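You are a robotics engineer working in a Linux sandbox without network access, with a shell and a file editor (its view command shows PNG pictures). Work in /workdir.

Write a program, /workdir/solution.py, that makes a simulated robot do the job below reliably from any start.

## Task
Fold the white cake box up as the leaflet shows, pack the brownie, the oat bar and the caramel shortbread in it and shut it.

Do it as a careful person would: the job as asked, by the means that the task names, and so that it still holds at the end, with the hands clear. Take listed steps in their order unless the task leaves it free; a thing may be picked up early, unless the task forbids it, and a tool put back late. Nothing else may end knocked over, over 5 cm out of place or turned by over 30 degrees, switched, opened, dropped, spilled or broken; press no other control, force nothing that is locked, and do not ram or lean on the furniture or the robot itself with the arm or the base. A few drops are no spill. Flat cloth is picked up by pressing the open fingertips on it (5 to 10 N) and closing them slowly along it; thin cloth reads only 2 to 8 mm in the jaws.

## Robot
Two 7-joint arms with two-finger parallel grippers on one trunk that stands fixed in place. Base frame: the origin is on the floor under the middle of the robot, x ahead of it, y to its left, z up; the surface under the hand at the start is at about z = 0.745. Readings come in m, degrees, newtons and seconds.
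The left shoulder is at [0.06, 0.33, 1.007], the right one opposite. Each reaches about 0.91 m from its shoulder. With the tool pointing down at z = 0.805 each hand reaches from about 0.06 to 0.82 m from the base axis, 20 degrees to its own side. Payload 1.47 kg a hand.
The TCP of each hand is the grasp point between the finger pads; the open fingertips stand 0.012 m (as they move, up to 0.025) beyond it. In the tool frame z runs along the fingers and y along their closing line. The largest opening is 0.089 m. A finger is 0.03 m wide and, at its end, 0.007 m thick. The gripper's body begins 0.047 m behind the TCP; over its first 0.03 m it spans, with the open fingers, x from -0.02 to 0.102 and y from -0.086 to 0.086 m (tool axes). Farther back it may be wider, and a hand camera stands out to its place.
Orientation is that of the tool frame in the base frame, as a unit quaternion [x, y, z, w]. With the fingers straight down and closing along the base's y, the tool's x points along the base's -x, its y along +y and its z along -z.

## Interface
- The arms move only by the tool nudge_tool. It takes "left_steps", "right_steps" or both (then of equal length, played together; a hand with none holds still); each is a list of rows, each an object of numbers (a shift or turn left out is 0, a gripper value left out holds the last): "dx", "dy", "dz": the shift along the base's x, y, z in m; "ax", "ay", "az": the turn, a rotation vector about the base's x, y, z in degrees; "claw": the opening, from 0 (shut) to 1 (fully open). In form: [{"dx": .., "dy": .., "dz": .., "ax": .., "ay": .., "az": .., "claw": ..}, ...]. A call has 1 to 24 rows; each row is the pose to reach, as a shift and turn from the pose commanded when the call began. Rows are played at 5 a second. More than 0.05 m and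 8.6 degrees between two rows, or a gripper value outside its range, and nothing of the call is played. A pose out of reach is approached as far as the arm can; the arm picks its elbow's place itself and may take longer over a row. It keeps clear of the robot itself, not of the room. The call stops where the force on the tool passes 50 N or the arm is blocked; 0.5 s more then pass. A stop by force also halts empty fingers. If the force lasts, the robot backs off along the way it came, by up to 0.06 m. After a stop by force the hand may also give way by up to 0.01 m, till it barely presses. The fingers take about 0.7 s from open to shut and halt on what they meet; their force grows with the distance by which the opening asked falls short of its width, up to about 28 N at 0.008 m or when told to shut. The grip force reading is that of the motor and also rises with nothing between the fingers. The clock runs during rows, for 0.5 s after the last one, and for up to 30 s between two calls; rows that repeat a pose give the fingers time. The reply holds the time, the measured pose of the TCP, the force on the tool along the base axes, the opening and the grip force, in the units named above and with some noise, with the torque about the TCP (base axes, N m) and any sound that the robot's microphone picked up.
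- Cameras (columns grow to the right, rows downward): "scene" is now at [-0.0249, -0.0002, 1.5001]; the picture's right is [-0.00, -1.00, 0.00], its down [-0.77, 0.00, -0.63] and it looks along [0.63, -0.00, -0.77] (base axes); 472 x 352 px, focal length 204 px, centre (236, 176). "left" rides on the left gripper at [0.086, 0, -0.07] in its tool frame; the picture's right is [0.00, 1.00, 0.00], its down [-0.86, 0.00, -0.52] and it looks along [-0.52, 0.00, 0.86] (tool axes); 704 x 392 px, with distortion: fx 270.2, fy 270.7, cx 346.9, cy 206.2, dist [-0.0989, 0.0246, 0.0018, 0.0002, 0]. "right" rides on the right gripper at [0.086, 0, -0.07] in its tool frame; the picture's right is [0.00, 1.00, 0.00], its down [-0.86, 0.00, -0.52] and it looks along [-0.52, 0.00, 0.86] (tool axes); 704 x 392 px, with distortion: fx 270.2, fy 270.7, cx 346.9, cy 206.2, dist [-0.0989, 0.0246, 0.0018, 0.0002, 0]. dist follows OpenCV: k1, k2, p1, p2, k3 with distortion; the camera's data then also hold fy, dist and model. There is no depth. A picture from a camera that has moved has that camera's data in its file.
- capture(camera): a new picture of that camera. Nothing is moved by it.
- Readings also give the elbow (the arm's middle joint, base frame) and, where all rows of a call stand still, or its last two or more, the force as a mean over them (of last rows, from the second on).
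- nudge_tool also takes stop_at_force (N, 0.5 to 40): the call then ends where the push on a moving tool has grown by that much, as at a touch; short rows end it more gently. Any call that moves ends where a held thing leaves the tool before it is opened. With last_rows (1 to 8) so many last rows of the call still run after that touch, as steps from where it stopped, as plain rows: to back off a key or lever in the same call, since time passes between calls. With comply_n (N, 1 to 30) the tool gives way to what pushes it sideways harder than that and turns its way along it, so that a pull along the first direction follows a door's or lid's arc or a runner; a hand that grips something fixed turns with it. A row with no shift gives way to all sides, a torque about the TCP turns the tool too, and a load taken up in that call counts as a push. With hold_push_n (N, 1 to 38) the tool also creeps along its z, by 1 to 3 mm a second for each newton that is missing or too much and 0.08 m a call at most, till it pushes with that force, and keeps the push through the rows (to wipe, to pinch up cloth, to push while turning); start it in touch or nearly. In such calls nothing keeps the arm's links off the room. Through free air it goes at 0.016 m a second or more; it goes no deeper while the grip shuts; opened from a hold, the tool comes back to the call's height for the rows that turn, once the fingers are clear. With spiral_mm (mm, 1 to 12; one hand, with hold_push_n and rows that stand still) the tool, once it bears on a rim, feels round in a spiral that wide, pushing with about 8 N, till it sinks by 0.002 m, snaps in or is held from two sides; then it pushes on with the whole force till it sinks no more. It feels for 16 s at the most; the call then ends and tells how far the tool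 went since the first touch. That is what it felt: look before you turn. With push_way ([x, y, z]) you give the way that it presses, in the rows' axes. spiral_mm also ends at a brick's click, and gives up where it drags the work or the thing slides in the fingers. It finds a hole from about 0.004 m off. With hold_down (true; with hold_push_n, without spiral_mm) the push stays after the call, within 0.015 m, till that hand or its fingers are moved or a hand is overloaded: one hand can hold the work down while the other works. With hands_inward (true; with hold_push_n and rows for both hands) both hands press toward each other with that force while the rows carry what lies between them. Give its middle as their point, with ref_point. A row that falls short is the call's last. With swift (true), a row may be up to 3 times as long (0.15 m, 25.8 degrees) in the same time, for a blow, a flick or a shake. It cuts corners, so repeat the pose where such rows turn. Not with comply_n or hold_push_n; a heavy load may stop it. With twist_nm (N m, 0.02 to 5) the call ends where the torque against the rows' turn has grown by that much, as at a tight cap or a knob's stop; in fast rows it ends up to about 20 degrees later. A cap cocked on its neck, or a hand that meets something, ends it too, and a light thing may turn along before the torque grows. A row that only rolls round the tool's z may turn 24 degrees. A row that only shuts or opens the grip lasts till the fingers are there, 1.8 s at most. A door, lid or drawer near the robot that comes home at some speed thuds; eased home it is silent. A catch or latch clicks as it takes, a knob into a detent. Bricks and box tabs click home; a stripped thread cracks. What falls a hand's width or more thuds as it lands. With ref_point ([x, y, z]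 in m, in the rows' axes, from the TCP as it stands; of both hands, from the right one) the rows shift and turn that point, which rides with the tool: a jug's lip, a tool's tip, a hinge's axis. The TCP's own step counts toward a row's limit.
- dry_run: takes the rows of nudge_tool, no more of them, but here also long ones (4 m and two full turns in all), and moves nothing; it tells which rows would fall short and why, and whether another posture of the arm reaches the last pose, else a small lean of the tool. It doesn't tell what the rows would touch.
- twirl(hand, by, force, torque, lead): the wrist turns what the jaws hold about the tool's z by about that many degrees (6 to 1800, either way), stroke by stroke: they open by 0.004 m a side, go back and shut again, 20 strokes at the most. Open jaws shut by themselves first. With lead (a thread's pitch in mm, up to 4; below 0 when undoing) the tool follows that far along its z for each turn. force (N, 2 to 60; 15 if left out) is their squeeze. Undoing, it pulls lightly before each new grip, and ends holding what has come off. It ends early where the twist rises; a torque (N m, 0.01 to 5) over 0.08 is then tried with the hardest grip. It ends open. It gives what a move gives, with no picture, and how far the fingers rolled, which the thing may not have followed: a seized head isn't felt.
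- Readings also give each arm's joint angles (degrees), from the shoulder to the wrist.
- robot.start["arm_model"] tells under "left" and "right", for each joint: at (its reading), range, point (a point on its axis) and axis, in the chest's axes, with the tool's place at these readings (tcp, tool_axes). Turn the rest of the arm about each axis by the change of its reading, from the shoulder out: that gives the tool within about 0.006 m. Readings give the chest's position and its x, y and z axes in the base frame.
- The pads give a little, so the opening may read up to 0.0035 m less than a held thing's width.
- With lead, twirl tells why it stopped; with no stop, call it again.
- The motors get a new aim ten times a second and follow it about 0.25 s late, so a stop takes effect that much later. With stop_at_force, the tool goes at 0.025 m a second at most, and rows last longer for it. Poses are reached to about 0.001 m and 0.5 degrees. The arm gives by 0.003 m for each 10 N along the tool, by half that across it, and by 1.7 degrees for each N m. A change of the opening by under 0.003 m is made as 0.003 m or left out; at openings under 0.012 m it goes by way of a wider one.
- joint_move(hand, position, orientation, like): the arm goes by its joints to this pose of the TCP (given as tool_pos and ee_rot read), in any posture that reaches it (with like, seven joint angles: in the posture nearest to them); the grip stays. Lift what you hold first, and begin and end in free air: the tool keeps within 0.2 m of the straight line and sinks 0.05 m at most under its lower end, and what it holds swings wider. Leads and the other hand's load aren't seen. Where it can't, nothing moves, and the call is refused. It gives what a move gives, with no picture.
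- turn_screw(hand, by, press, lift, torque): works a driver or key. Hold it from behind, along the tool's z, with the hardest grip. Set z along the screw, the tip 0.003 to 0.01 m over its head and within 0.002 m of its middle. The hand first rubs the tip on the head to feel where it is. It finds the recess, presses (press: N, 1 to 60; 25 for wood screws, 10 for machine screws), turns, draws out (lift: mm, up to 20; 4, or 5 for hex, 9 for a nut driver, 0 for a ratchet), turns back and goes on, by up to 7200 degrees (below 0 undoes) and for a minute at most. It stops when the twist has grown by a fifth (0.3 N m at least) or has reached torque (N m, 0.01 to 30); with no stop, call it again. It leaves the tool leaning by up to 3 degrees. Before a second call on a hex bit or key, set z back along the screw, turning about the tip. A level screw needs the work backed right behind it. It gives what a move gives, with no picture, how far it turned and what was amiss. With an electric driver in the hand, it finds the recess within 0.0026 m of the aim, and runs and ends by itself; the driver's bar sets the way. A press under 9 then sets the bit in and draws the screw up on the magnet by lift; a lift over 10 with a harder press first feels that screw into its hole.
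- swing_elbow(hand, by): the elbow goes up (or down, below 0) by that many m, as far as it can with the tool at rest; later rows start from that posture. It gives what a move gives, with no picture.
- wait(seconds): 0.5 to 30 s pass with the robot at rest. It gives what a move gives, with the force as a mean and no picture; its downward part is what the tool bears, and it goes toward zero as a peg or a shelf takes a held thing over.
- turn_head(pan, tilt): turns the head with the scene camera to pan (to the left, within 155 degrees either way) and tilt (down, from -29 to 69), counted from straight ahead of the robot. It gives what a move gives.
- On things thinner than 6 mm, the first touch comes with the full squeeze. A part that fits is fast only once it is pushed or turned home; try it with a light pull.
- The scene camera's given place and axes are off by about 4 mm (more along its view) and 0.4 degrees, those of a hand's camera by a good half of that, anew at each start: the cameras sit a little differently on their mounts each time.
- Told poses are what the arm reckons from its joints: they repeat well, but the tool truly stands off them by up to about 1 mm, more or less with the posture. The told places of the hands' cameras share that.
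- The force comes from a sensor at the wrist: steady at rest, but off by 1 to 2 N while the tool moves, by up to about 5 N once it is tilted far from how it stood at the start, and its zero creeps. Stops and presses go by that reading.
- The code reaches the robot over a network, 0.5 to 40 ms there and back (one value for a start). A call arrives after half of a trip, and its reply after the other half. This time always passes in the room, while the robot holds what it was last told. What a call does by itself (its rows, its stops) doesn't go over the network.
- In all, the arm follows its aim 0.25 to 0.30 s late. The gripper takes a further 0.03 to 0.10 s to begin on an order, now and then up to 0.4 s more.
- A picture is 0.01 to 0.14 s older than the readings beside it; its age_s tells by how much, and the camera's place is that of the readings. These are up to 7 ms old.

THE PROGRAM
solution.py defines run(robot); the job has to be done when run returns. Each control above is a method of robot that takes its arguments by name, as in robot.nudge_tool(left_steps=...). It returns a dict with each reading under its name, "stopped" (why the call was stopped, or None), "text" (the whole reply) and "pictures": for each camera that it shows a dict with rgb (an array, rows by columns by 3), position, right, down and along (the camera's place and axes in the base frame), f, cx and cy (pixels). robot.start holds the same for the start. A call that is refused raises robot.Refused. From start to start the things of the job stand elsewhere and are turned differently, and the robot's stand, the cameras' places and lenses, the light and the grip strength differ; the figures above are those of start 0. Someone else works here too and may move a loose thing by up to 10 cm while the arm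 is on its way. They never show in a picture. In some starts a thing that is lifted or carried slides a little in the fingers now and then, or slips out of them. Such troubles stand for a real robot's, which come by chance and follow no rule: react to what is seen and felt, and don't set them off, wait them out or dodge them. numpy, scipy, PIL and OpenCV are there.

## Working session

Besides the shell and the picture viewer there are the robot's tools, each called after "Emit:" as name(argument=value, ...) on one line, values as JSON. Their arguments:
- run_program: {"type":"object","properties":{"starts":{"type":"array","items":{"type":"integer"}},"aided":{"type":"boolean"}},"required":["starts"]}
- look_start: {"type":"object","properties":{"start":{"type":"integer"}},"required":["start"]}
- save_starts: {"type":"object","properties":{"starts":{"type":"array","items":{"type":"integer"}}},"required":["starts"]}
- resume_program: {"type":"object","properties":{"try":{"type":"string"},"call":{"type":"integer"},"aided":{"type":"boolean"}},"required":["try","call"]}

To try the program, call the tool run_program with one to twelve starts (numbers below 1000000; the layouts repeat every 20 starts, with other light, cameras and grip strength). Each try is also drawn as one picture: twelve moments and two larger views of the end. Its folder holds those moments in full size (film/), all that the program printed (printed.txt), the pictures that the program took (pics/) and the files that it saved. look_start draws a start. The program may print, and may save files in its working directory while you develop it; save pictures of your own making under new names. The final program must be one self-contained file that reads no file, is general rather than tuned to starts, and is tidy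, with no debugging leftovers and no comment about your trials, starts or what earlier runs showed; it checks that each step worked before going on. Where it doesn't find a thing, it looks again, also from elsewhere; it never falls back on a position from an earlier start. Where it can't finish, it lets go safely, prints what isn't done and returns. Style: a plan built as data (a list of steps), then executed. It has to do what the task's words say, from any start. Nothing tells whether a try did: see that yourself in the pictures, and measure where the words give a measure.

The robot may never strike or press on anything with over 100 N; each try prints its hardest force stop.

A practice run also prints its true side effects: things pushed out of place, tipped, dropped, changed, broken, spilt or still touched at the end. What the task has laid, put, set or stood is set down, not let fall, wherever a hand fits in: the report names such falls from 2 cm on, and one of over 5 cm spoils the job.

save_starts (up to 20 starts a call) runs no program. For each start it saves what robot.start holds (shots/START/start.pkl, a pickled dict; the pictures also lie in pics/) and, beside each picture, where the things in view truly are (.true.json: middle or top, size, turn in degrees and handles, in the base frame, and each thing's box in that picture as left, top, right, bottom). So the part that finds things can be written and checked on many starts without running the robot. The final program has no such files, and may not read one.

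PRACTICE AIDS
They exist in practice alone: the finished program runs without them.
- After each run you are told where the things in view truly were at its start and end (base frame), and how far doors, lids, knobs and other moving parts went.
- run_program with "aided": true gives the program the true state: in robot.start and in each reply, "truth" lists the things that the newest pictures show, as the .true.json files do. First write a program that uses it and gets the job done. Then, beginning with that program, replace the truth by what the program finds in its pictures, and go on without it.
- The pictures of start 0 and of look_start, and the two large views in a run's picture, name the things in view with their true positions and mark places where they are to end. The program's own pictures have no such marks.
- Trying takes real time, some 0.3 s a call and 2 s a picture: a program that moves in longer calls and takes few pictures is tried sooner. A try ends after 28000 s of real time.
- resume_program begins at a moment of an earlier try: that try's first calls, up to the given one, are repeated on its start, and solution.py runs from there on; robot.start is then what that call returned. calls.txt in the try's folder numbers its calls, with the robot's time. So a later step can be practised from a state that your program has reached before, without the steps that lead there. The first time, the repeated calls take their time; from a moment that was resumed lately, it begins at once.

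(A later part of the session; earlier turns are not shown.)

```bash
cd /workdir; sed -n '/== 2/,$p' runs/055_start0/log.txt | cut -c1-150 | sed 's/stopped in row/STOP/; s/ hand): the force on the tool changed.*//' 
```

```text
== 2 fold the far side up (after call 32)
  33 39s L [158.4  19.9  99.7] F[ 0.2 -0.3  0.5] w0.0/20 j7=21  |[0 0 2] t0
  34 42s R [  0.1 -15.1  99.5] F[-0.3 -0.2 -0.1] w0.0/23 j7=116  |[0 0 2] t0
   look [482.4 149.6   0.3]
  38 44s R [ -0.1 -15.3  69.9] F[-0.3  0.1  0.4] w0.0/22 j7=114  |[0 0 2] t0
  39 47s R [  0.1 -15.1   8. ] F[-0.5 -0.5  2.3] w0.0/22 j7=111  |[0 0 1] t0
  40 48s R [  1.9 -13.7   7.4] F[-7.3 -7.3 26.3] w0.0/22 j7=111  |[2 1 1] t0
  41 50s R [  2.  -13.7   7.6] F[-5.  -0.7 24.6] w0.0/22 j7=110  |[2 1 1] t0
   look [483.6 151.2   0.3]
  45 51s L [157.4  19.9  19.5] F[ 0.1 -0.2 -0.1] w0.0/20 j7=22  |[0 0 1] t0
  46 52s L [158.   19.8   5.2] F[ 0.1 -0.3  0.2] w0.0/21 j7=22  |[0 0 1] t0
  47 54s L [157.7  19.6   1. ] F[-0.3 -0.3  0.1] w0.0/20 j7=22  |[0 0 1] t0 STOP 5 (left
  48 56s L [152.2  20.    1. ] F[ 7.1 -0.9 -0.1] w0.0/22 j7=22  |[0 0 1] t0
  49 57s L [151.7  20.7   3.2] F[11.8 -1.  -0.6] w0.0/22 j7=22 fS=3 |[-1  0  1] t0
  50 58s L [151.6  20.8   2.8] F[12.1 -0.4  0.3] w0.0/22 j7=22  |[-1  0  1] t0
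  51 59s L [151.6  21.    1.7] F[13.9 -0.7  0.2] w0.0/22 j7=22 fS=1 |[-1  0  1] t0
  52 62s L [138.4  20.   20.4] F[-0.1 -0.1  0. ] w0.0/20 j7=22  |[-1  0  1] t0
  53 64s L [157.9  20.3  13.6] F[ 0.1 -0.4  0.1] w0.0/20 j7=22  |[-1  0  1] t0
  54 66s L [151.2  19.8   2.5] F[ 4.9 -0.8  0.2] w0.0/22 j7=22 fS=4 |[-1  0  1] t0
  55 68s L [140.   20.1  24.5] F[-0.1  0.  -0.2] w0.0/20 j7=22  |[-1  0  1] t0
  56 70s L [104.1  20.   38.3] F[-0.1 -0.2  0.2] w0.0/20 j7=22  |[-1  0  1] t0
  57 72s L [64.2 20.  11.5] F[-0.1 -0.1  0.1] w0.0/20 j7=24  |[-1  0  1] t0
  58 75s L [117.  20.  37.] F[-0.2 -0.1  0. ] w0.0/20 j7=22  |[-1  1  1] t0
  59 77s L [64.4 20.2 11. ] F[-0.2 -0.2  0. ] w0.0/20 j7=24  |[-1  1  1] t0
  60 79s L [117.5  20.1  36.7] F[-0.2 -0.3  0. ] w0.0/20 j7=22  |[-1  1  1] t0
  61 81s L [63.7 19.9 11.4] F[-0.1 -0.3 -0.1] w0.0/20 j7=24  |[-1  1  1] t0
  62 83s L [117.9  20.   37.2] F[-0.2 -0.2 -0.2] w0.0/20 j7=22  |[-1  1  1] t0
  63 84s L [120.6  20.3  97.8] F[-0.  -0.1 -0.8] w0.0/21 j7=21  |[-1  1  1] t0
   look [483.4 151.6   1. ] fS=2.9 fFE=0.0 fBE=0.1
!!!! fold the far side up: the far side stands at 3 degrees
  67 86s R [ -1.8 -21.4  89.3] F[0.3 0.2 0.5] w0.0/23 j7=115  |[-1 -3  2] t0
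  68 89s L [158.5  20.3  99.3] F[ 0.1 -0.2  0.4] w0.0/20 j7=21  |[-1 -3  2] t0
  69 90s R [ -0.9 -15.5  98.8] F[-0.1 -0.3  0.5] w0.0/23 j7=116  |[-1 -3  2] t0
   look [481.8 148.6   0.8]
  73 91s R [ -0.9 -15.5  69.3] F[0.2 0.2 0.3] w0.0/23 j7=114  |[0 0 2] t0
  74 94s R [  0.1 -15.3   7.9] F[-0.3 -0.5  3.4] w0.0/22 j7=110  |[0 0 1] t0
  75 96s R [  2.6 -13.2   7.5] F[-7.6 -7.5 26.1] w0.0/22 j7=110  |[1 1 1] t0
  76 97s R [  2.5 -13.3   7.6] F[-4.4 -0.7 25.5] w0.0/22 j7=109  |[2 1 1] t0
  77 99s R [  2.5 -13.3   7.6] F[-4.2 -0.8 25.6] w0.0/22 j7=109  |[2 1 1] t0
  78 100s R [  2.6 -13.2   7.7] F[-5.1  0.2 25.5] w0.0/22 j7=109  |[2 1 1] t0
   look [483.6 150.4   1. ]
  82 102s L [157.8  19.8  19. ] F[-0.1 -0.4 -0.2] w0.0/20 j7=22  |[0 0 1] t0
  83 103s L [157.7  20.4   4. ] F[-0.2 -0.2  0.1] w0.0/20 j7=22  |[0 0 1] t0
  84 104s L [157.3  20.1   0.5] F[-0.1 -0.2  0.1] w0.0/20 j7=22  |[0 0 1] t0 STOP 5 (left
  85 106s L [152.2  20.    2.2] F[ 7.9 -1.2  0.1] w0.0/22 j7=22 fS=5 |[0 0 1] t0
  86 108s L [151.9  20.4   2.4] F[12.1 -1.5  0.2] w0.0/22 j7=23  |[-1  0  1] t0
  87 109s L [151.9  20.4   1.8] F[12.5 -2.   0.8] w0.0/21 j7=23  |[-1  0  1] t0
  88 110s L [151.9  20.5   0.6] F[12.1 -0.9  1. ] w0.0/22 j7=23 fS=3 |[-1  0  1] t0
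  89 112s L [145.2  20.7  24.4] F[10.5 -0.3  0.4] w0.0/22 j7=22 fS=31 |[-1  1  1] t0
  90 114s L [157.8  19.5  18. ] F[-0.2 -0.1  0. ] w0.0/20 j7=22 fS=11 |[-1  1  1] t0
  91 116s L [150.6  20.3   2.3] F[ 3.7 -0.8  0.1] w0.0/22 j7=22 fS=12 |[-1  1  1] t0
  92 118s L [142.6  20.6  24.8] F[ 4.8 -1.  -2.3] w0.0/22 j7=22 fS=36 |[-1  1  1] t0
  93 121s L [106.6  20.7  40.4] F[ 3.4 -0.3  1. ] w0.0/22 j7=23 fS=85 |[-1  1  1] t0
  94 123s L [72.7 19.8 25.1] F[ 4.5  1.5 16.8] w0.0/22 j7=24 fBE=-12 fFE=-12 fS=142 |[-1  1  1] t0
  95 124s L [68.6 19.7 19. ] F[ 8.7  1.5 19. ] w0.0/22 j7=25 fBE=-48 fFE=-48 fS=153 |[-1  1  1] t0
  96 126s L [66.4 19.7 14.9] F[12.8  0.7 15. ] w0.0/22 j7=25 fBE=-76 fFE=-76 fS=160 |[-1  1  1] t0
  97 128s L [117.4  20.2  37.6] F[ 0.6 -0.3  0.2] w0.0/20 j7=22 fBE=-36 fFE=-36 fS=86 |[-1  1  1] t0
  98 130s L [64.1 20.2 15.3] F[10.2  2.2 18.4] w0.0/22 j7=25 fBE=-77 fFE=-77 fS=161 |[-1  1  1] t0
  99 133s L [117.3  20.1  37.1] F[-0.1 -0.2  0.3] w0.0/20 j7=22 fBE=-38 fFE=-38 fS=89 |[-1  1  1] t0
 100 135s L [63.9 20.2 15.3] F[10.7  1.7 18.5] w0.0/22 j7=24 fBE=-78 fFE=-78 fS=161 |[-1  1  1] t0
 101 138s L [117.5  20.   37.5] F[-0.2 -0.3  0. ] w0.0/20 j7=22 fBE=-40 fFE=-40 fS=91 |[-1  1  1] t0
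 102 139s L [120.   20.5  98.7] F[-0.2 -0.2 -0.6] w0.0/21 j7=21  |[-1  1  1] t0
   look [483.2 150.6   1.2] fS=90.9 fFE=-39.7 fBE=-39.7
== 3 fold the near side up (after call 105)
 106 141s R [ -1.  -22.1  89.2] F[0.1 0.1 0.5] w0.0/22 j7=114  |[ 0 -3  1] t0
 107 146s R [ -95.8 -114.7  111. ] F[0.3 0.1 0.7] w0.0/22 j7=-17  |[ 0 -3  1] t0
 108 150s R [-158.5  -20.    99.3] F[ 0.2 -0.   0.4] w0.0/23 j7=-111  |[ 0 -3  1] t0
 109 153s L [-0.6 15.2 98.8] F[ 0.1 -0.2  0.5] w0.0/20 j7=83  |[ 0 -3  1] t0
   look [482.6 147.6   1. ]
 113 154s L [ 0.3 14.9 70.4] F[0.3 0.1 0.6] w0.0/20 j7=81  |[0 0 1] t0
 114 158s L [-0.2 15.3  8. ] F[-1.  -0.2  4. ] w0.0/22 j7=74  |[0 0 1] t0
 115 159s L [ 0.8 14.9  7.4] F[-10.2   2.7  26.8] w0.0/22 j7=74  |[ 0 -1  1] t0
 116 161s L [ 0.8 15.   7.4] F[-0.6 -2.4 25.1] w0.0/22 j7=72  |[ 0 -1  1] t0
 117 162s L [ 0.9 15.1  7.6] F[ 3.8  0.  26.2] w0.0/22 j7=72  |[ 0 -1  1] t0
 118 164s L [ 0.9 15.1  7.6] F[ 5.6 -0.3 25.4] w0.0/22 j7=72  |[ 0 -1  1] t0
   look [483.4 147.4   1. ]
 122 165s R [-157.8  -20.6   19.2] F[-0.1  0.1  0.9] w0.0/23 j7=-107  |[0 0 1] t0
 123 166s R [-157.9  -20.2    4.1] F[0.2 0.6 0.9] w0.0/23 j7=-106  |[0 0 1] t0
 124 168s R [-157.9  -20.4   -3.9] F[0.3 0.3 0.8] w0.0/23 j7=-106  |[0 0 1] t0
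 125 170s R [-151.8  -20.5   -5. ] F[-4.  -0.5  1.4] w0.0/22 j7=-107  |[0 0 1] t0
 126 172s R [-151.8  -20.4   -5.4] F[-12.2  -2.5   4.5] w0.0/22 j7=-107  |[0 0 1] t0
 127 174s R [-147.   -20.9   16.5] F[-15.4  -3.5   1.7] w0.0/22 j7=-109 nS=25 |[1 0 1] t0
 128 176s R [-157.9  -20.    10. ] F[0.2 0.2 0.2] w0.0/22 j7=-106 nS=8 |[1 0 1] t0
 129 178s R [-151.1  -19.8    0.7] F[-2.9 -0.6  0.7] w0.0/22 j7=-107  |[1 0 1] t0
 130 180s R [-146.4  -20.6   21.5] F[-6.2  0.3 -1.8] w0.0/22 j7=-109 nS=27 |[1 0 1] t0
 131 182s R [-106.9  -19.4   38.4] F[-2.9  0.6  0.7] w0.0/22 j7=-113 nS=84 |[1 1 1] t0
 132 185s R [-68.9 -19.3  23.3] F[-13.6 -10.6  22.8] w0.0/22 j7=-115 nBE=-22 nS=146 nFE=-22 |[1 1 1] t0
 133 186s R [-64.1 -19.   14.6] F[-12.1  -9.4  19.9] w0.0/22 j7=-115 nBE=-78 nS=161 nFE=-78 |[1 1 1] t0
 134 188s R [-118.2  -20.5   37.5] F[-0.1  0.   0.4] w0.0/23 j7=-112 nBE=-36 nS=83 nFE=-36 |[1 1 1] t0
 135 191s R [-63.7 -19.6  14.4] F[-13.1  -9.8  21.4] w0.0/22 j7=-115 nBE=-78 nS=161 nFE=-78 |[1 1 1] t0
 136 193s R [-118.1  -20.3   37.9] F[0.4 0.3 0.2] w0.0/22 j7=-112 nBE=-38 nS=87 nFE=-38 |[1 1 1] t0
 137 195s R [-63.8 -19.3  14.2] F[-13.5  -9.5  21.8] w0.0/22 j7=-115 nBE=-78 nS=161 nFE=-78 |[1 1 1] t0
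 138 198s R [-117.7  -19.8   37.6] F[0.1 0.2 0.4] w0.0/23 j7=-111 nBE=-40 nS=89 nFE=-40 |[1 1 1] t0
 139 199s R [-121.4  -20.9   99.3] F[0.2 0.1 0.6] w0.0/23 j7=-114  |[1 1 1] t0
   look [483.8 147.7   1.2] nS=89.4 nFE=-39.8 nBE=-39.8
== 4 fold the near front ear in (after call 142)
 143 201s L [-12.8  15.2  90.8] F[-0.  -0.2 -0.2] w0.0/21 j7=82  |[-7  0  1] t0
 144 206s R [ -66.3 -153.5  117.4] F[0.3 0.4 0.3] w0.0/23 j7=22  |[-7  0  1] t0
 145 207s R [ -59.5 -170.6  118.8] F[0.1 0.1 0.3] w0.0/22 j7=39  |[-7  0  1] t0
 146 208s L [  0.7  60.4 100.7] F[ 0.4 -0.2  0.3] w0.0/20 j7=78  |[-7  0  1] t0
   look [477.2 147.6   1.2]
 150 209s L [ 0.2 60.  70.8] F[ 0.3 -0.5  0.7] w0.0/20 j7=75  |[0 0 1] t0
 151 212s L [ 0.5 60.2  8.1] F[-0.1 -0.4  2.4] w0.0/22 j7=68  |[0 0 1] t0
 152 214s L [ 0.9 60.1  7.5] F[-9.2  0.5 24.3] w0.0/21 j7=68  |[1 0 1] t0
 153 215s L [ 1.  60.1  7.5] F[-1.5  2.4 23.6] w0.0/22 j7=67  |[1 0 1] t0
 154 217s L [ 1.  60.1  7.5] F[-0.8  2.2 24.9] w0.0/22 j7=67  |[1 0 1] t0
   look [477.6 147.6   1. ]
 158 221s R [-109.8 -129.6  103.2] F[0.2 0.1 0.6] w80.0/0 j7=165  |[0 0 1] t0
 159 222s R [-107.  -129.8   33.2] F[0.2 0.2 0.5] w80.0/0 j7=164  |[0 0 1] t0
 160 234s R [-107.  -130.6   24. ] F[ 0.1 -1.6  0.1] w3.2/4 j7=164 nS=88 nFE=-25 |[0 0 1] t0
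 161 239s R [ -45.8 -106.3   33.6] F[-1.7  0.2 -2.2] w3.2/4 j7=73 nS=84 BW=1 nFE=67 |[ 0 -1  3] t1
 162 245s R [-71.  -44.9  34.6] F[ 1.4  1.7 -3.3] w4.8/5 j7=-3 nS=81 nFE=158 |[ 1 -2  1] t0
 163 247s R [-40.4 -92.7  37.9] F[ 3.6 -2.5  3.4] w3.9/5 j7=57 nFE=87 |[ 1 -2  1] t0
 164 252s R [-40.7 -93.2  37.6] F[ 2.4 -2.2  2.3] w3.7/4 j7=58  |[ 1 -2  1] t0
 165 256s R [-40.8 -92.7  37.5] F[ 2.  -2.   1.1] w3.7/4 j7=57  |[ 1 -2  1] t0
 166 259s R [-44.8 -91.6 110.5] F[0.2 0.2 0.3] w23.9/0 j7=55 nFE=84 |[ 1 -2  1] t0
   look [478.6 146.4   1.6] nFE=84.1
== 5 fold the far front ear in (after call 169)
 170 261s L [ 0.4 59.8  7.2] F[ 0.2  1.1 23.8] w0.0/22 j7=67  |[0 0 1] t0
 171 262s L [ 0.4 59.8  7.2] F[ 0.5  2.3 22.4] w0.0/22 j7=67  |[0 0 1] t0
   look [478.6 146.4   1.6]
 175 267s R [ 109.8 -130.1  103.6] F[-0.2  0.2  0.6] w80.0/0 j7=-72  |[0 0 1] t0
 176 268s R [ 107.1 -129.6   33.5] F[0.1 0.2 0.4] w80.0/0 j7=-70  |[0 0 1] t0
 177 271s R [ 106.9 -130.6   24.4] F[ 1.2 -0.4  0.6] w2.8/25 j7=-70 fS=88 |[0 0 1] t0
 178 276s R [  44.6 -106.8   35.1] F[ 0.5  1.6 -3.9] w3.2/25 j7=19 BW=2 fS=86 |[-1  0  5] t2
 179 282s R [ 68.9 -45.7  34.2] F[-4.5 -2.3 -5.2] w3.7/25 j7=105  |[-1 -1  6] t3
 180 284s R [ 40.1 -90.9  35.7] F[-2.   1.9 -5.7] w3.9/26 j7=37 fS=90 |[0 0 6] t3
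 181 289s R [ 40.5 -91.4  35.2] F[-2.   2.7 -6. ] w3.7/25 j7=37  |[ 0 -1  5] t3
 182 293s R [ 40.6 -91.4  35.5] F[-1.9  1.9 -5.5] w3.7/26 j7=37  |[ 1 -1  6] t3
 183 294s R [ 44.2 -91.   36.8] F[0.3 0.2 0.4] w19.6/0 j7=37 BW=0 fS=86 |[ 0 -1  1] t0 STOP 2 (left hand): the force on the tool passed its 
!!!! fold the far front ear in: STOP 2 (left hand): the force on the tool passed its limit at 50 N (the readings are from after the stop); t
 184 296s R [ 42.4 -91.1  37.1] F[0.1 0.2 0.5] w39.6/0 j7=37  |[ 0 -1  1] t0
 185 299s R [ 45.8 -90.8 156.9] F[0.  0.1 0.5] w39.6/0 j7=36  |[ 0 -1  1] t0
 186 302s L [ -0.2  89.7 122.6] F[0.3 0.1 0.4] w0.0/20 j7=76  |[ 0 -1  1] t0
   look [478.6 145.4   1.6] fFE=84.3
 190 303s R [ -59.6 -170.1  120. ] F[0.1 0.3 0.5] w0.0/20 j7=39 fFE=84 |[0 0 1] t0
 191 304s L [-0.8 59.5 99. ] F[0.  0.1 0. ] w0.0/20 j7=78  |[0 0 1] t0
   look [478.6 145.4   1.6]
 195 305s L [-0.  59.6 69.3] F[ 0.2 -0.2  0.1] w0.0/20 j7=75  |[0 0 1] t0
 196 308s L [-0.4 59.4  8. ] F[-1.2  0.2  3.9] w0.0/23 j7=68  |[0 0 1] t0
 197 310s L [ 0.2 59.4  7.5] F[-9.7  1.3 24.1] w0.0/22 j7=69  |[1 0 1] t0
 198 311s L [ 0.3 59.4  7.5] F[-1.9  1.5 23.2] w0.0/22 j7=68  |[1 0 1] t0
 199 313s L [ 0.5 59.3  7.5] F[-1.2  3.  24.7] w0.0/22 j7=67  |[1 0 1] t0
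   look [479.6 145.4   1.6]
 203 314s R [ 45.1 -92.8 106.7] F[ 0.3 -0.   1.6] w40.0/0 j7=34  |[0 0 1] t0
 204 316s R [ 41.9 -92.6  36.2] F[0.1 0.4 0.5] w40.0/0 j7=35  |[0 0 1] t0
 205 323s R [ 42.  -93.4  35.5] F[ 0.6 -0.8  0.7] w3.2/8 j7=35  |[0 0 1] t0
 206 329s R [ 52.6 -58.7  35.1] F[-0.1  0.1  0.3] w3.2/8 j7=79 fFE=130 |[0 0 1] t0
 207 330s R [ 41.6 -92.6  36. ] F[-1.4 -2.6  0.8] w3.2/8 j7=36 fFE=86 |[0 0 1] t0
 208 335s R [ 41.5 -92.8  36.2] F[-1.8 -2.4  1.1] w3.2/8 j7=36 fBE=-39 |[0 0 1] t0
 209 340s R [ 41.1 -92.6  36.1] F[-1.5 -2.   1.2] w3.2/8 j7=36  |[0 0 1] t0
 210 341s R [ 44.4 -91.5 110.6] F[0.1 0.2 0.4] w24.4/0 j7=36  |[0 0 1] t0
   look [479.8 144.6   1.5] fFE=86.3
== 6 raise the front wall (after call 213)
 214 343s L [-0.5 59.6  7.5] F[-0.3  1.4 25.9] w0.0/23 j7=67  |[0 0 1] t0
 215 344s L [-0.5 59.5  7.5] F[ 0.7  2.8 23.7] w0.0/22 j7=67  |[ 0 -1  1] t0
   look [479.8 144.4   1.5]
 219 348s R [  -0.6 -220.2  109.7] F[0.7 0.1 0.6] w0.0/22 j7=116  |[0 0 1] t0
   look [479.8 144.4   1.5]
 223 349s R [   0.3 -219.4   19.9] F[0.2 0.2 0.8] w0.0/23 j7=114  |[0 0 1] t0
 224 350s R [   0.4 -219.9    4.3] F[-0.2 -0.1  0.6] w0.0/22 j7=114  |[0 0 1] t0
 225 352s R [  -0.2 -220.1    0.3] F[0.2 0.1 0.7] w0.0/23 j7=114  |[0 0 1] t0 STOP 5 (right
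 226 354s R [  -0.2 -213.7    0.2] F[-0.8 -3.3  3.5] w0.0/22 j7=115  |[0 0 1] t0
 227 356s R [  -0.2 -213.6    0.1] F[-1.6 -9.8  4.3] w0.0/22 j7=116  |[0 0 1] t0
 228 356s R [  -0.1 -213.4    0.2] F[ -1.  -10.4   2.9] w0.0/22 j7=116  |[0 1 1] t0
 229 359s R [   1.2 -187.5   44.5] F[-4.1 -9.9 11.6] w0.0/22 j7=118 IW=49 WT=12 |[0 1 1] t0
 230 362s R [   0.  -219.9   38.4] F[0.2 0.4 0.7] w0.0/22 j7=114 IW=21 WT=2 |[0 1 1] t0
 231 365s R [  -0.4 -210.2    1.5] F[ 0.5 -0.   0.7] w0.0/23 j7=115  |[0 1 1] t0
 232 369s R [  0.3 -97.3  91. ] F[-0.3 -1.3  2.4] w0.0/22 j7=127 nFE=86 IW=44 WT=13 FW=72 fFE=87 |[0 1 1] t0
 233 371s R [  0.5 -62.4  62.5] F[-0.  -1.6  3.7] w0.0/22 j7=130 nFE=92 IW=67 WT=19 FW=90 fFE=90 |[0 1 1] t0
 234 374s R [   0.1 -161.9  129.7] F[0.2 0.1 0.7] w0.0/23 j7=122 nFE=84 IW=32 WT=6 FW=46 fFE=88 |[0 1 1] t0
   look [480.4 145.2   1.8] FW=45.9 WT=6.1 IW=31.7
== 7 roll the front wall over the ears (after call 237)
 238 376s L [-0.7 59.4  7.5] F[ 0.4  4.1 24. ] w0.0/22 j7=67  |[0 0 1] t0
 239 377s L [-0.7 59.3  7.5] F[ 0.6  2.7 23.9] w0.0/22 j7=67  |[0 0 1] t0
   look [480.4 145.2   1.8]
 243 381s R [  35.1 -176.5  124.9] F[0.2 0.3 0.7] w59.6/0 j7=33  |[0 0 1] t0
 244 382s R [  35.4 -176.9   79.2] F[-0.2 -0.8  3.4] w59.6/0 j7=33 IW=48 WT=10 FW=34 |[0 0 1] t0
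 245 387s R [ 35.2 -80.7  62.4] F[ 0.4 -0.3  3.1] w52.4/1 j7=42 nFE=91 IW=70 WT=17 FW=90 fFE=90 |[0 0 1] t0
 246 392s R [ 36.3 -78.5  38.8] F[ 0.3 -2.   1.3] w29.7/15 j7=42 nS=83 IW=112 |[0 0 1] t0 STOP 22 (right hand): the force on the tool change
!!!! roll the front wall over the ears: the inner wall jams
 247 394s R [ 36.3 -76.7  41.2] F[1.2 0.5 2.6] w49.7/0 j7=42 nFE=89 IW=104 WT=12 FW=88 |[0 0 1] t0
 248 396s R [ 35.6 -77.3 160.7] F[ 0.3 -0.1  0.6] w49.2/0 j7=41 nFE=84 IW=57 WT=6 FW=51 fFE=88 |[0 0 1] t0
 249 400s L [-10.7  87.  108.6] F[ 0.2 -0.2  0.3] w0.0/20 j7=75  |[-4  1  1] t0
   look [476.3 145.7   1.8] FW=50.0 WT=5.8 IW=57.4
 253 402s L [  0.4  61.2 100.5] F[-0.  -0.2  0.5] w0.0/20 j7=78  |[0 0 1] t0
   look [476.3 145.7   1.8]
 257 403s L [ 0.6 61.5 70.2] F[0.  0.1 0.1] w0.0/20 j7=75  |[0 0 1] t0
 258 406s L [ 0.8 61.4  8.1] F[-0.9 -0.1  3. ] w0.0/22 j7=68  |[0 0 1] t0
 259 408s L [ 1.1 61.5  7.6] F[-6.9  0.7 21.2] w0.0/22 j7=68  |[1 0 1] t0
 260 409s L [ 1.3 61.5  7.6] F[-2.5  1.4 22.3] w0.0/22 j7=68  |[1 0 1] t0
 261 411s L [ 1.3 61.5  7.6] F[-1.6  1.5 23.6] w0.0/22 j7=68  |[1 0 1] t0
 262 412s L [ 1.3 61.4  7.6] F[-0.3  1.2 24.7] w0.0/22 j7=67  |[1 0 1] t0
   look [476.8 145.7   1.9]
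 266 414s R [  35.6 -176.3  125.5] F[0.2 0.1 0.6] w60.5/0 j7=32  |[0 0 1] t0
 267 415s R [  35.6 -176.4   78. ] F[0.3 0.3 0.3] w60.5/0 j7=33  |[0 0 1] t0
 268 421s R [ 35.5 -80.7  61.1] F[ 0.6 -0.   1.6] w51.5/0 j7=42 nFE=88 IW=87 WT=10 FW=82 fFE=89 |[0 0 1] t0
 269 427s R [ 37.2 -81.3  31. ] F[-3.1 -3.5 15.1] w24.8/14 j7=42 nS=85 nFE=90 IW=119 WT=25 FW=90 |[0 0 1] t0
 270 428s R [ 37.2 -84.3  26.8] F[-0.8  0.8 11.9] w18.4/18 j7=42 nS=86 IW=124 WT=35 fFE=90 |[0 0 1] t0
 271 429s R [ 37.1 -87.1  23.3] F[-0.5 -1.5  9. ] w12.4/21 j7=42 WT=49 fS=87 |[0 0 1] t0
 272 431s R [ 37.2 -85.5  14.4] F[0.3 3.2 2.9] w16.3/2 j7=35 nS=88 IW=123 WT=46 |[0 0 1] t0
 273 432s R [ 37.3 -88.6  13.1] F[-1.5  0.8  0.6] w9.2/28 j7=36 IW=122 WT=58 |[0 0 1] t0
 274 435s L [-6.6 59.2 93.9] F[-0.  -0.2  0.3] w0.0/20 j7=78 IW=120 WT=59 |[1 0 2] t0
 275 438s L [-55.  -80.8  80.7] F[0.3 0.2 0.1] w0.0/20 j7=90  |[1 0 2] t0
 276 440s L [-54.8 -81.   60.5] F[ 0.1 -0.   0.2] w0.0/20 j7=84  |[1 0 2] t0
 277 442s L [-54.3 -81.5  55.1] F[-6.6  2.9 16.1] w0.0/20 j7=79 BW=-1 |[2 0 3] t1
 278 443s L [-54.3 -81.2  55.1] F[-0.8  1.2 16.3] w0.0/20 j7=77 IW=120 WT=60 |[2 0 2] t0
 279 445s L [-54.3 -81.5  54.9] F[-4.   2.8 24.8] w0.0/22 j7=75  |[2 0 3] t1
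 280 446s L [-54.4 -81.2  54.8] F[-0.6  0.  23.8] w0.0/22 j7=73  |[2 0 2] t0
 281 448s L [-54.4 -81.7  54.6] F[-4.6  2.3 34.7] w0.0/22 j7=71 IW=118 WT=61 |[2 0 2] t1
 282 450s L [-54.4 -81.5  54.6] F[-0.2  0.7 36. ] w0.0/23 j7=68  |[2 0 2] t0
 283 451s R [ 38.9 -88.5  12.9] F[2.  0.  0.5] w9.2/17 j7=36 IW=113 WT=67 fS=88 |[2 0 2] t0
 284 452s R [ 38.8 -88.5  12.8] F[1.8 0.4 0.4] w9.7/9 j7=36 nS=89 IW=98 WT=82 |[2 0 2] t0 heard: click, click
 285 453s L [-63.9 -75.3  71.5] F[ 0.4 -0.   0.4] w0.0/20 j7=86 BW=0 |[2 0 2] t0
 286 456s L [-49.5  88.7 110. ] F[ 0.   0.  -0.1] w0.0/20 j7=64  |[2 0 2] t0
 287 458s R [ 39.2 -88.2  13.3] F[ 0.6 -0.1  0.6] w40.0/0 j7=35 WT=81 |[1 0 1] t0
 288 459s R [ 38.9 -88.3 114.1] F[ 0.9 -0.1  0.5] w40.0/0 j7=36  |[1 0 1] t0
   look [478.4 145.8   2.1] FW=89.5 WT=81.3 IW=97.8
!!!! END 8
```

```bash
cd /workdir; sed -n '/== 3/,$p' runs/055_start17/log.txt | cut -c1-260 | head -24; sed -n '/== 1/,$p' runs/055_start8/log.txt | cut -c1-160 | head -22
```

```text
== 3 fold the near side up (after call 62)
  63 87s R [ -0.1 -22.8  87.6] F[0.6 0.  0.2] w0.0/23 j7=129  |[ 0 -4  1] t0
  64 94s R [ -95.9 -114.2  112.7] F[0.1 0.2 0.1] w0.0/23 j7=-5  |[ 0 -4  1] t0
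  65 98s R [-158.   -19.5  100.4] F[0.1 0.2 0.3] w0.0/23 j7=-96  |[ 0 -4  1] t0
  66 102s L [ 0.5 14.9 99. ] F[ 0.4  0.2 -0.1] w0.0/22 j7=75  |[ 0 -4  1] t0
   look [438.6 190.9  -1. ]
  70 103s L [-0.2 14.5 69.3] F[-0.1 -0.2 -0.4] w0.0/22 j7=72  |[0 0 1] t0
  71 106s L [ 0.3 15.1  7.7] F[-0.4 -0.1  3.1] w0.0/22 j7=62  |[0 0 1] t0
  72 107s L [ 0.6 15.1  7.2] F[-9.1  1.5 26.9] w0.0/21 j7=63  |[0 0 1] t0
  73 109s L [ 0.5 15.1  7.2] F[-1.4 -0.8 26.5] w0.0/22 j7=61  |[0 0 1] t0
  74 110s L [ 0.5 15.1  7.2] F[ 3.4  0.6 27.2] w0.0/22 j7=61  |[0 0 1] t0
  75 112s L [ 0.6 15.   7.4] F[ 6.2 -1.  27.2] w0.0/22 j7=60  |[0 0 1] t0
   look [438.6 190.6  -1. ]
  79 113s R [-158.7  -19.5   20.2] F[ 0.4  0.3 -0.2] w0.0/23 j7=-91  |[0 0 1] t0
  80 114s R [-157.6  -19.4    5.2] F[0.2 0.2 0.2] w0.0/22 j7=-90  |[0 0 1] t0
  81 116s R [-158.1  -20.7    0.4] F[-0.1 -0.   0.2] w0.0/23 j7=-90  |[0 0 1] t0 stopped in row 5 (right hand): the force on the tool changed by as much as 
  82 118s R [-152.3  -20.1    0.5] F[-5.3 -1.5  3.5] w0.0/22 j7=-91  |[0 0 1] t0
  83 120s R [-152.3  -20.2    0.5] F[-10.9  -2.8   3.7] w0.0/22 j7=-92  |[0 0 1] t0
  84 120s R [-152.2  -20.2    0.5] F[-12.   -3.2   3.9] w0.0/22 j7=-92  |[0 0 1] t0
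  85 123s R [-147.7  -20.3   21.6] F[-15.1  -2.5   1. ] w0.0/22 j7=-94 nS=24 |[0 0 1] t0
  86 125s R [-158.   -19.5   15. ] F[0.2 0.4 0. ] w0.0/23 j7=-91 nS=7 |[0 0 1] t0
  87 127s R [-151.9  -19.6    1. ] F[-3.9  0.   0.8] w0.0/22 j7=-91  |[0 0 1] t0
  88 129s R [-146.7  -20.    21.8] F[-6.5  0.5 -2.1] w0.0/22 j7=-94 nS=28 |[0 0 1] t0
  89 132s R [-107.2  -18.2   39.9] F[-3.6  1.5  1.2] w0.0/22 j7=-98 nS=85 |[0 0 1] t0
== 1 slide the blank to the work place (after call 11)
  12 18s L [  0.2 117.4  69.4] F[0.2 0.1 0.1] w0.0/20 j7=62 R [   0.3 -116.7   70.3] F[0.6 0.5 0.2] w0.0/23 j7=-18  |[0 0 1] t0
   look [456.4  67.   44.8]
  16 20s L [ -0.2 117.   12.4] F[ 0.2 -0.1  0. ] w0.0/20 j7=62 R [   0.  -117.2   12.3] F[ 0.8 -0.1  0.6] w0.0/23 j7=-19  |[0 0 1] t0
  17 21s L [ -0.2 116.7   3. ] F[-1.1  4.5 11.9] w0.0/20 j7=63 R [   0.9 -117.     3. ] F[-3.9  1.   8.5] w0.0/23 j7=-19  |[0 0 1] t0
  18 26s L [ 83.5 172.2   3. ] F[-4.2 -1.3 11.4] w0.0/19 j7=1 R [-32.8 -29.6   3.4] F[ 1.7 -3.4  7. ] w0.0/23 j7=15  |[26 52  1] t0
  19 29s L [123.  185.5   3.4] F[-4.2  0.1 13. ] w0.0/19 j7=-23 R [-58.   38.6   3.4] F[-1.  -3.5  9.3] w0.0/22 j7=44  |[38 78  1] t0
  20 30s L [123.5 186.7  69.5] F[ 0.4 -0.1  0.1] w0.0/20 j7=-17 R [-60.4  42.   70.4] F[ 0.1 -0.2 -0.1] w0.0/22 j7=47  |[37 79  2] t0
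  21 31s L [ -0.9 117.5  69.5] F[0.2 0.1 0.1] w0.0/20 j7=-2 R [  -0.9 -116.8   69.8] F[0.  0.4 0.2] w0.0/23 j7=26  |[15  3  2] t0
   look [427.3 149.1  13.5]
  25 33s L [ -0.4 117.   11.5] F[0.1 0.3 0. ] w0.0/20 j7=-0 R [   0.5 -116.3   12.3] F[0.3 0.1 0.3] w0.0/23 j7=16  |[0 0 2] t0
  26 34s L [  0.5 117.    3.1] F[-4.4  1.9 13.2] w0.0/20 j7=-2 R [   0.4 -116.6    2.8] F[-3.8 -2.1  9.2] w0.0/23 j7=15  |[0 0 1] t0
  27 39s L [ 17.5 117.1   3. ] F[-4.9  1.4 13.4] w0.0/20 j7=-19 R [ -60.7 -102.4    3.2] F[ 3.1 -0.8  5.5] w0.0/23 j7=40  |[0 1 1] t0
  28 41s L [ 17.8 117.   70. ] F[ 0.3 -0.1  0.2] w0.0/20 j7=-14 R [ -64.6 -102.9   70.3] F[0.2 0.1 0.2] w0.0/23 j7=44  |[-1  1  2] t0
  29 42s L [  0.2 117.2  69.8] F[0.3 0.1 0.2] w0.0/20 j7=-10 R [  -0.6 -116.8   70.4] F[ 0.1  0.2 -0.3] w0.0/22 j7=36  |[17  0  2] t0
   look [426.4 149.7   7.8]
  33 43s L [ -0.6 117.2  11.9] F[0.3 0.2 0.2] w0.0/20 j7=-6 R [  -0.2 -116.7   12.1] F[0.1 0.3 0.1] w0.0/23 j7=20  |[0 0 2] t0
  34 45s L [  0.4 117.2   2.9] F[-4.2  1.6 12.4] w0.0/20 j7=-7 R [   0.1 -116.4    2.9] F[-3.2 -2.6  9.1] w0.0/23 j7=20  |[1 0 1] t0
  35 50s L [  3.1 117.4   3. ] F[-4.6 -0.4 13.1] w0.0/19 j7=-18 R [ -44.2 -110.4    3.2] F[3.4 0.2 6. ] w0.0/22 j7=36  |[1 0 1] t0
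  36 51s L [  1.8 118.2  69.9] F[0.2 0.1 0. ] w0.0/20 j7=-13 R [ -48.4 -111.3   70.3] F[-0.   0.5  0. ] w0.0/23 j7=40  |[0 0 2] t0
  37 52s L [ -0.4 117.2  69.7] F[0.4 0.1 0.1] w0.0/20 j7=-10 R [  -0.4 -117.2   70.1] F[ 0.1  0.  -0.1] w0.0/23 j7=36  |[17  0  2] t0
   look [426.4 149.7   7.8]
```

```bash
cd /workdir; ls; wc -l src/*; cat mk.py; cat src/a_head.py src/b_model.py
```

```text
dev
geo.py
mk.py
mock.py
pics
rect.py
runs
shots
show.py
solution.py
src
start0
t1.py
t2.py
tools_sheet.py
top.py
view
vt.py
   52 src/a_head.py
   88 src/b_model.py
  183 src/c_vision.py
   74 src/d_table.py
    8 src/e_cakes.py
  164 src/f_arms.py
   83 src/g_job.py
  311 src/h_fold.py
   77 src/i_pack.py
   40 src/j_shut.py
   55 src/k_plan.py
 1135 total
"""mk.py MODE [stop=N] [from=RUNDIR:STEP] [tries=N]"""
import sys,glob,pickle,base64
mode=sys.argv[1]; o=dict(a.split('=') for a in sys.argv[2:])
src=''.join(open(f).read() for f in sorted(glob.glob('src/*.py')))
if mode!='final':
    state=''
    if 'from' in o:
        d,k=o['from'].split(':'); d=glob.glob('runs/'+d)[0]; s=pickle.load(open(d+'/states.pkl','rb'))[int(k)]; state=base64.b64encode(s).decode()
        print('resume',d,'call',pickle.loads(s)['calls'])
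    if 'tries' in o: src=src.replace('for _ in range(3):\n        try:\n            step.action','for _ in range(%s):\n        try:\n            step.action'%o['tries'])
    src+=f'\nMODE={mode!r}; STOP={o.get("stop")}; STATE={state!r}\n'+open('dev/aid.py').read()
    if 'extra' in o: src+=open(o['extra']).read()
open('solution.py','w').write(src); compile(src,'s','exec'); print(len(src.split('\n')),'lines')
"""Fold the white cake box as its leaflet shows, pack three cakes in it and shut it.

Lengths are in mm and angles in degrees. Most places are given in the box frame: its origin is on
the table under the middle of the base, Y runs from the front wall to the lid (to the robot's left)
and X across the box, away from the robot.
"""
import re
from collections import namedtuple

import cv2
import numpy as np
from scipy.spatial.transform import Rotation

TABLE = 745.0
UP = np.array([0.0, 0.0, 1.0])
HANDS = ("left", "right")


class Trouble(Exception):
    """A step went wrong in a way that the program cannot mend."""


def cs(angle):
    return np.array([np.cos(np.radians(angle)), np.sin(np.radians(angle))])


def unit(v):
    return v / np.linalg.norm(v, axis=-1, keepdims=True)


def turn(axis, angle):
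    axis = np.eye(3)["xyz".index(axis)] if isinstance(axis, str) else axis
    return Rotation.from_rotvec(np.radians(angle) * axis)


def aim(along, camera):
    """Tool orientation with the fingers along one direction and the camera toward another."""
    z = unit(np.array(along, float))
    x = unit(camera - z * (z @ camera))
    return Rotation.from_matrix(np.column_stack([x, np.cross(z, x), z]))


def down(azimuth):
    return aim(-UP, np.r_[cs(azimuth), 0])


def place(points, x, y, yaw):
    """Base coordinates of points given in a frame that lies on the table at x, y, yaw."""
    c, s = cs(yaw)
    return np.asarray(points, float) @ np.array([[c, s, 0], [-s, c, 0], [0, 0, 1]]) + [x, y, TABLE]


# ---------------------------------------------------------------- the box

CARD = 3.0
Panel = namedtuple("Panel", "parent hinge out outline")


def strip(y0, half0, y1, half1):
    return [(-half0, y0), (half0, y0), (half1, y1), (-half1, y1)]


def blank():
    """The panels as they lie flat: what each hangs on, its crease, its way outward, its outline."""
    panels = {
        "base": Panel(None, (0, 0), (0, 1), strip(-91.6, 86.5, 91.6, 86.5)),
        "front wall": Panel("base", (0, -91.6), (0, -1), strip(-91.6, 88, -142.7, 88)),
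        "wall top": Panel("front wall", (0, -142.7), (0, -1), strip(-142.7, 84.2, -149.4, 84.2)),
        "inner wall": Panel("wall top", (0, -149.4), (0, -1), strip(-149.4, 84.2, -200.4, 81.2)),
        "back wall": Panel("base", (0, 91.6), (0, 1), strip(91.6, 87.1, 142.5, 87.1)),
        "lid": Panel("back wall", (0, 142.5), (0, 1), strip(142.5, 82, 315.7, 82)),
        "tuck": Panel("lid", (0, 315.7), (0, 1), strip(315.7, 78.2, 360, 66)),
    }
    side = [(86.5, -88.2), (138.2, -88.2), (138.2, 88.2), (86.5, 88.2)]
    wing = [(82, 149.3), (91, 151.2), (101, 159), (110, 168.3), (118.6, 182.5), (125.7, 197.2), (125.7, 293.8), (82, 310.8)]
    for sx, name in ((-1, "near"), (1, "far")):
        panels[name + " side"] = Panel("base", (sx * 86.5, 0), (sx, 0), np.multiply(side, (sx, 1)))
        panels[name + " wing"] = Panel("lid", (sx * 82, 0), (sx, 0), np.multiply(wing, (sx, 1)))
        for sy, end, tip in ((-1, " front ear", 148.9), (1, " back ear", 147.4)):
            ear = [(90, 88.2), (136.4, 88.2), (136.4, 127.5), (125.6, tip), (90, tip)]
            panels[name + end] = Panel(name + " side", (0, sy * 88.2), (0, sy), np.multiply(ear, (sx, sy)))
    return {name: p._replace(outline=np.array(p.outline, float)) for name, p in panels.items()}


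PANELS = blank()
POSE = ("x", "y", "yaw")


def outward(outline):
    """Outward normals of a convex outline's edges."""
    normals = unit((np.roll(outline, -1, 0) - outline)[:, ::-1] * [1, -1])
    return normals * np.sign(((outline - outline.mean(0)) * normals).sum(1, keepdims=True))


def on_crease(point):
    return any(p.parent and abs((point - p.hinge) @ p.out) < 0.1
               and np.all(np.abs(point - np.clip(point, p.outline.min(0), p.outline.max(0))) < 2)
               for p in PANELS.values())


def rim(spacing=5.0):
    """Points along all panel edges: panel number, flat place, outward normal, whether cut."""
    rows = []
    for number, panel in enumerate(PANELS.values()):
        for a, b, normal in zip(panel.outline, np.roll(panel.outline, -1, 0), outward(panel.outline)):
            count = int(np.linalg.norm(b - a) / spacing)
            for point in (a + (b - a) * (i + 1) / (count + 1) for i in range(count)):
                rows.append((number, *point, *normal, not on_crease(point)))
    rows = np.array(rows)
    return rows[:, 0].astype(int), rows[:, 1:3], rows[:, 3:5], rows[:, 5] > 0


RIM_PANEL, RIM_POINT, RIM_NORMAL, RIM_CUT = rim()


def panel_frames(box):
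    """For each panel the 4 x 4 matrix that takes its flat place (z = 0 in mid card) to the base frame."""
    frames = {None: np.eye(4)}
    frames[None][:3, :3] = turn("z", box["yaw"]).as_matrix()
    frames[None][:3, 3] = box["x"], box["y"], TABLE + CARD / 2
    for name, panel in PANELS.items():
        fold, hinge = np.eye(4), np.r_[panel.hinge, 0]
        fold[:3, :3] = turn(np.array([panel.out[1], -panel.out[0], 0.0]), box.get(name, 0)).as_matrix()
        fold[:3, 3] = hinge - fold[:3, :3] @ hinge
        frames[name] = frames[panel.parent] @ fold
    return np.array([frames[name] for name in PANELS])


def first_hit(frames, eye, points):
    """How far along the way from the eye to each point (1 at the point) a card face is met first."""
    nearest = np.full(len(points), np.inf)
    for frame, panel in zip(frames, PANELS.values()):
        start, ways = (eye - frame[:3, 3]) @ frame[:3, :3], (points - eye) @ frame[:3, :3]
        t = (np.sign(start[2]) * CARD / 2 - start[2]) / (ways[:, 2] + 1e-9)
        normals = outward(panel.outline)
        inside = ((start[:2] + t[:, None] * ways[:, :2]) @ normals.T <= (panel.outline * normals).sum(1)).all(1)
        nearest = np.where(inside & (t > 0), np.minimum(nearest, t), nearest)
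    return nearest
```

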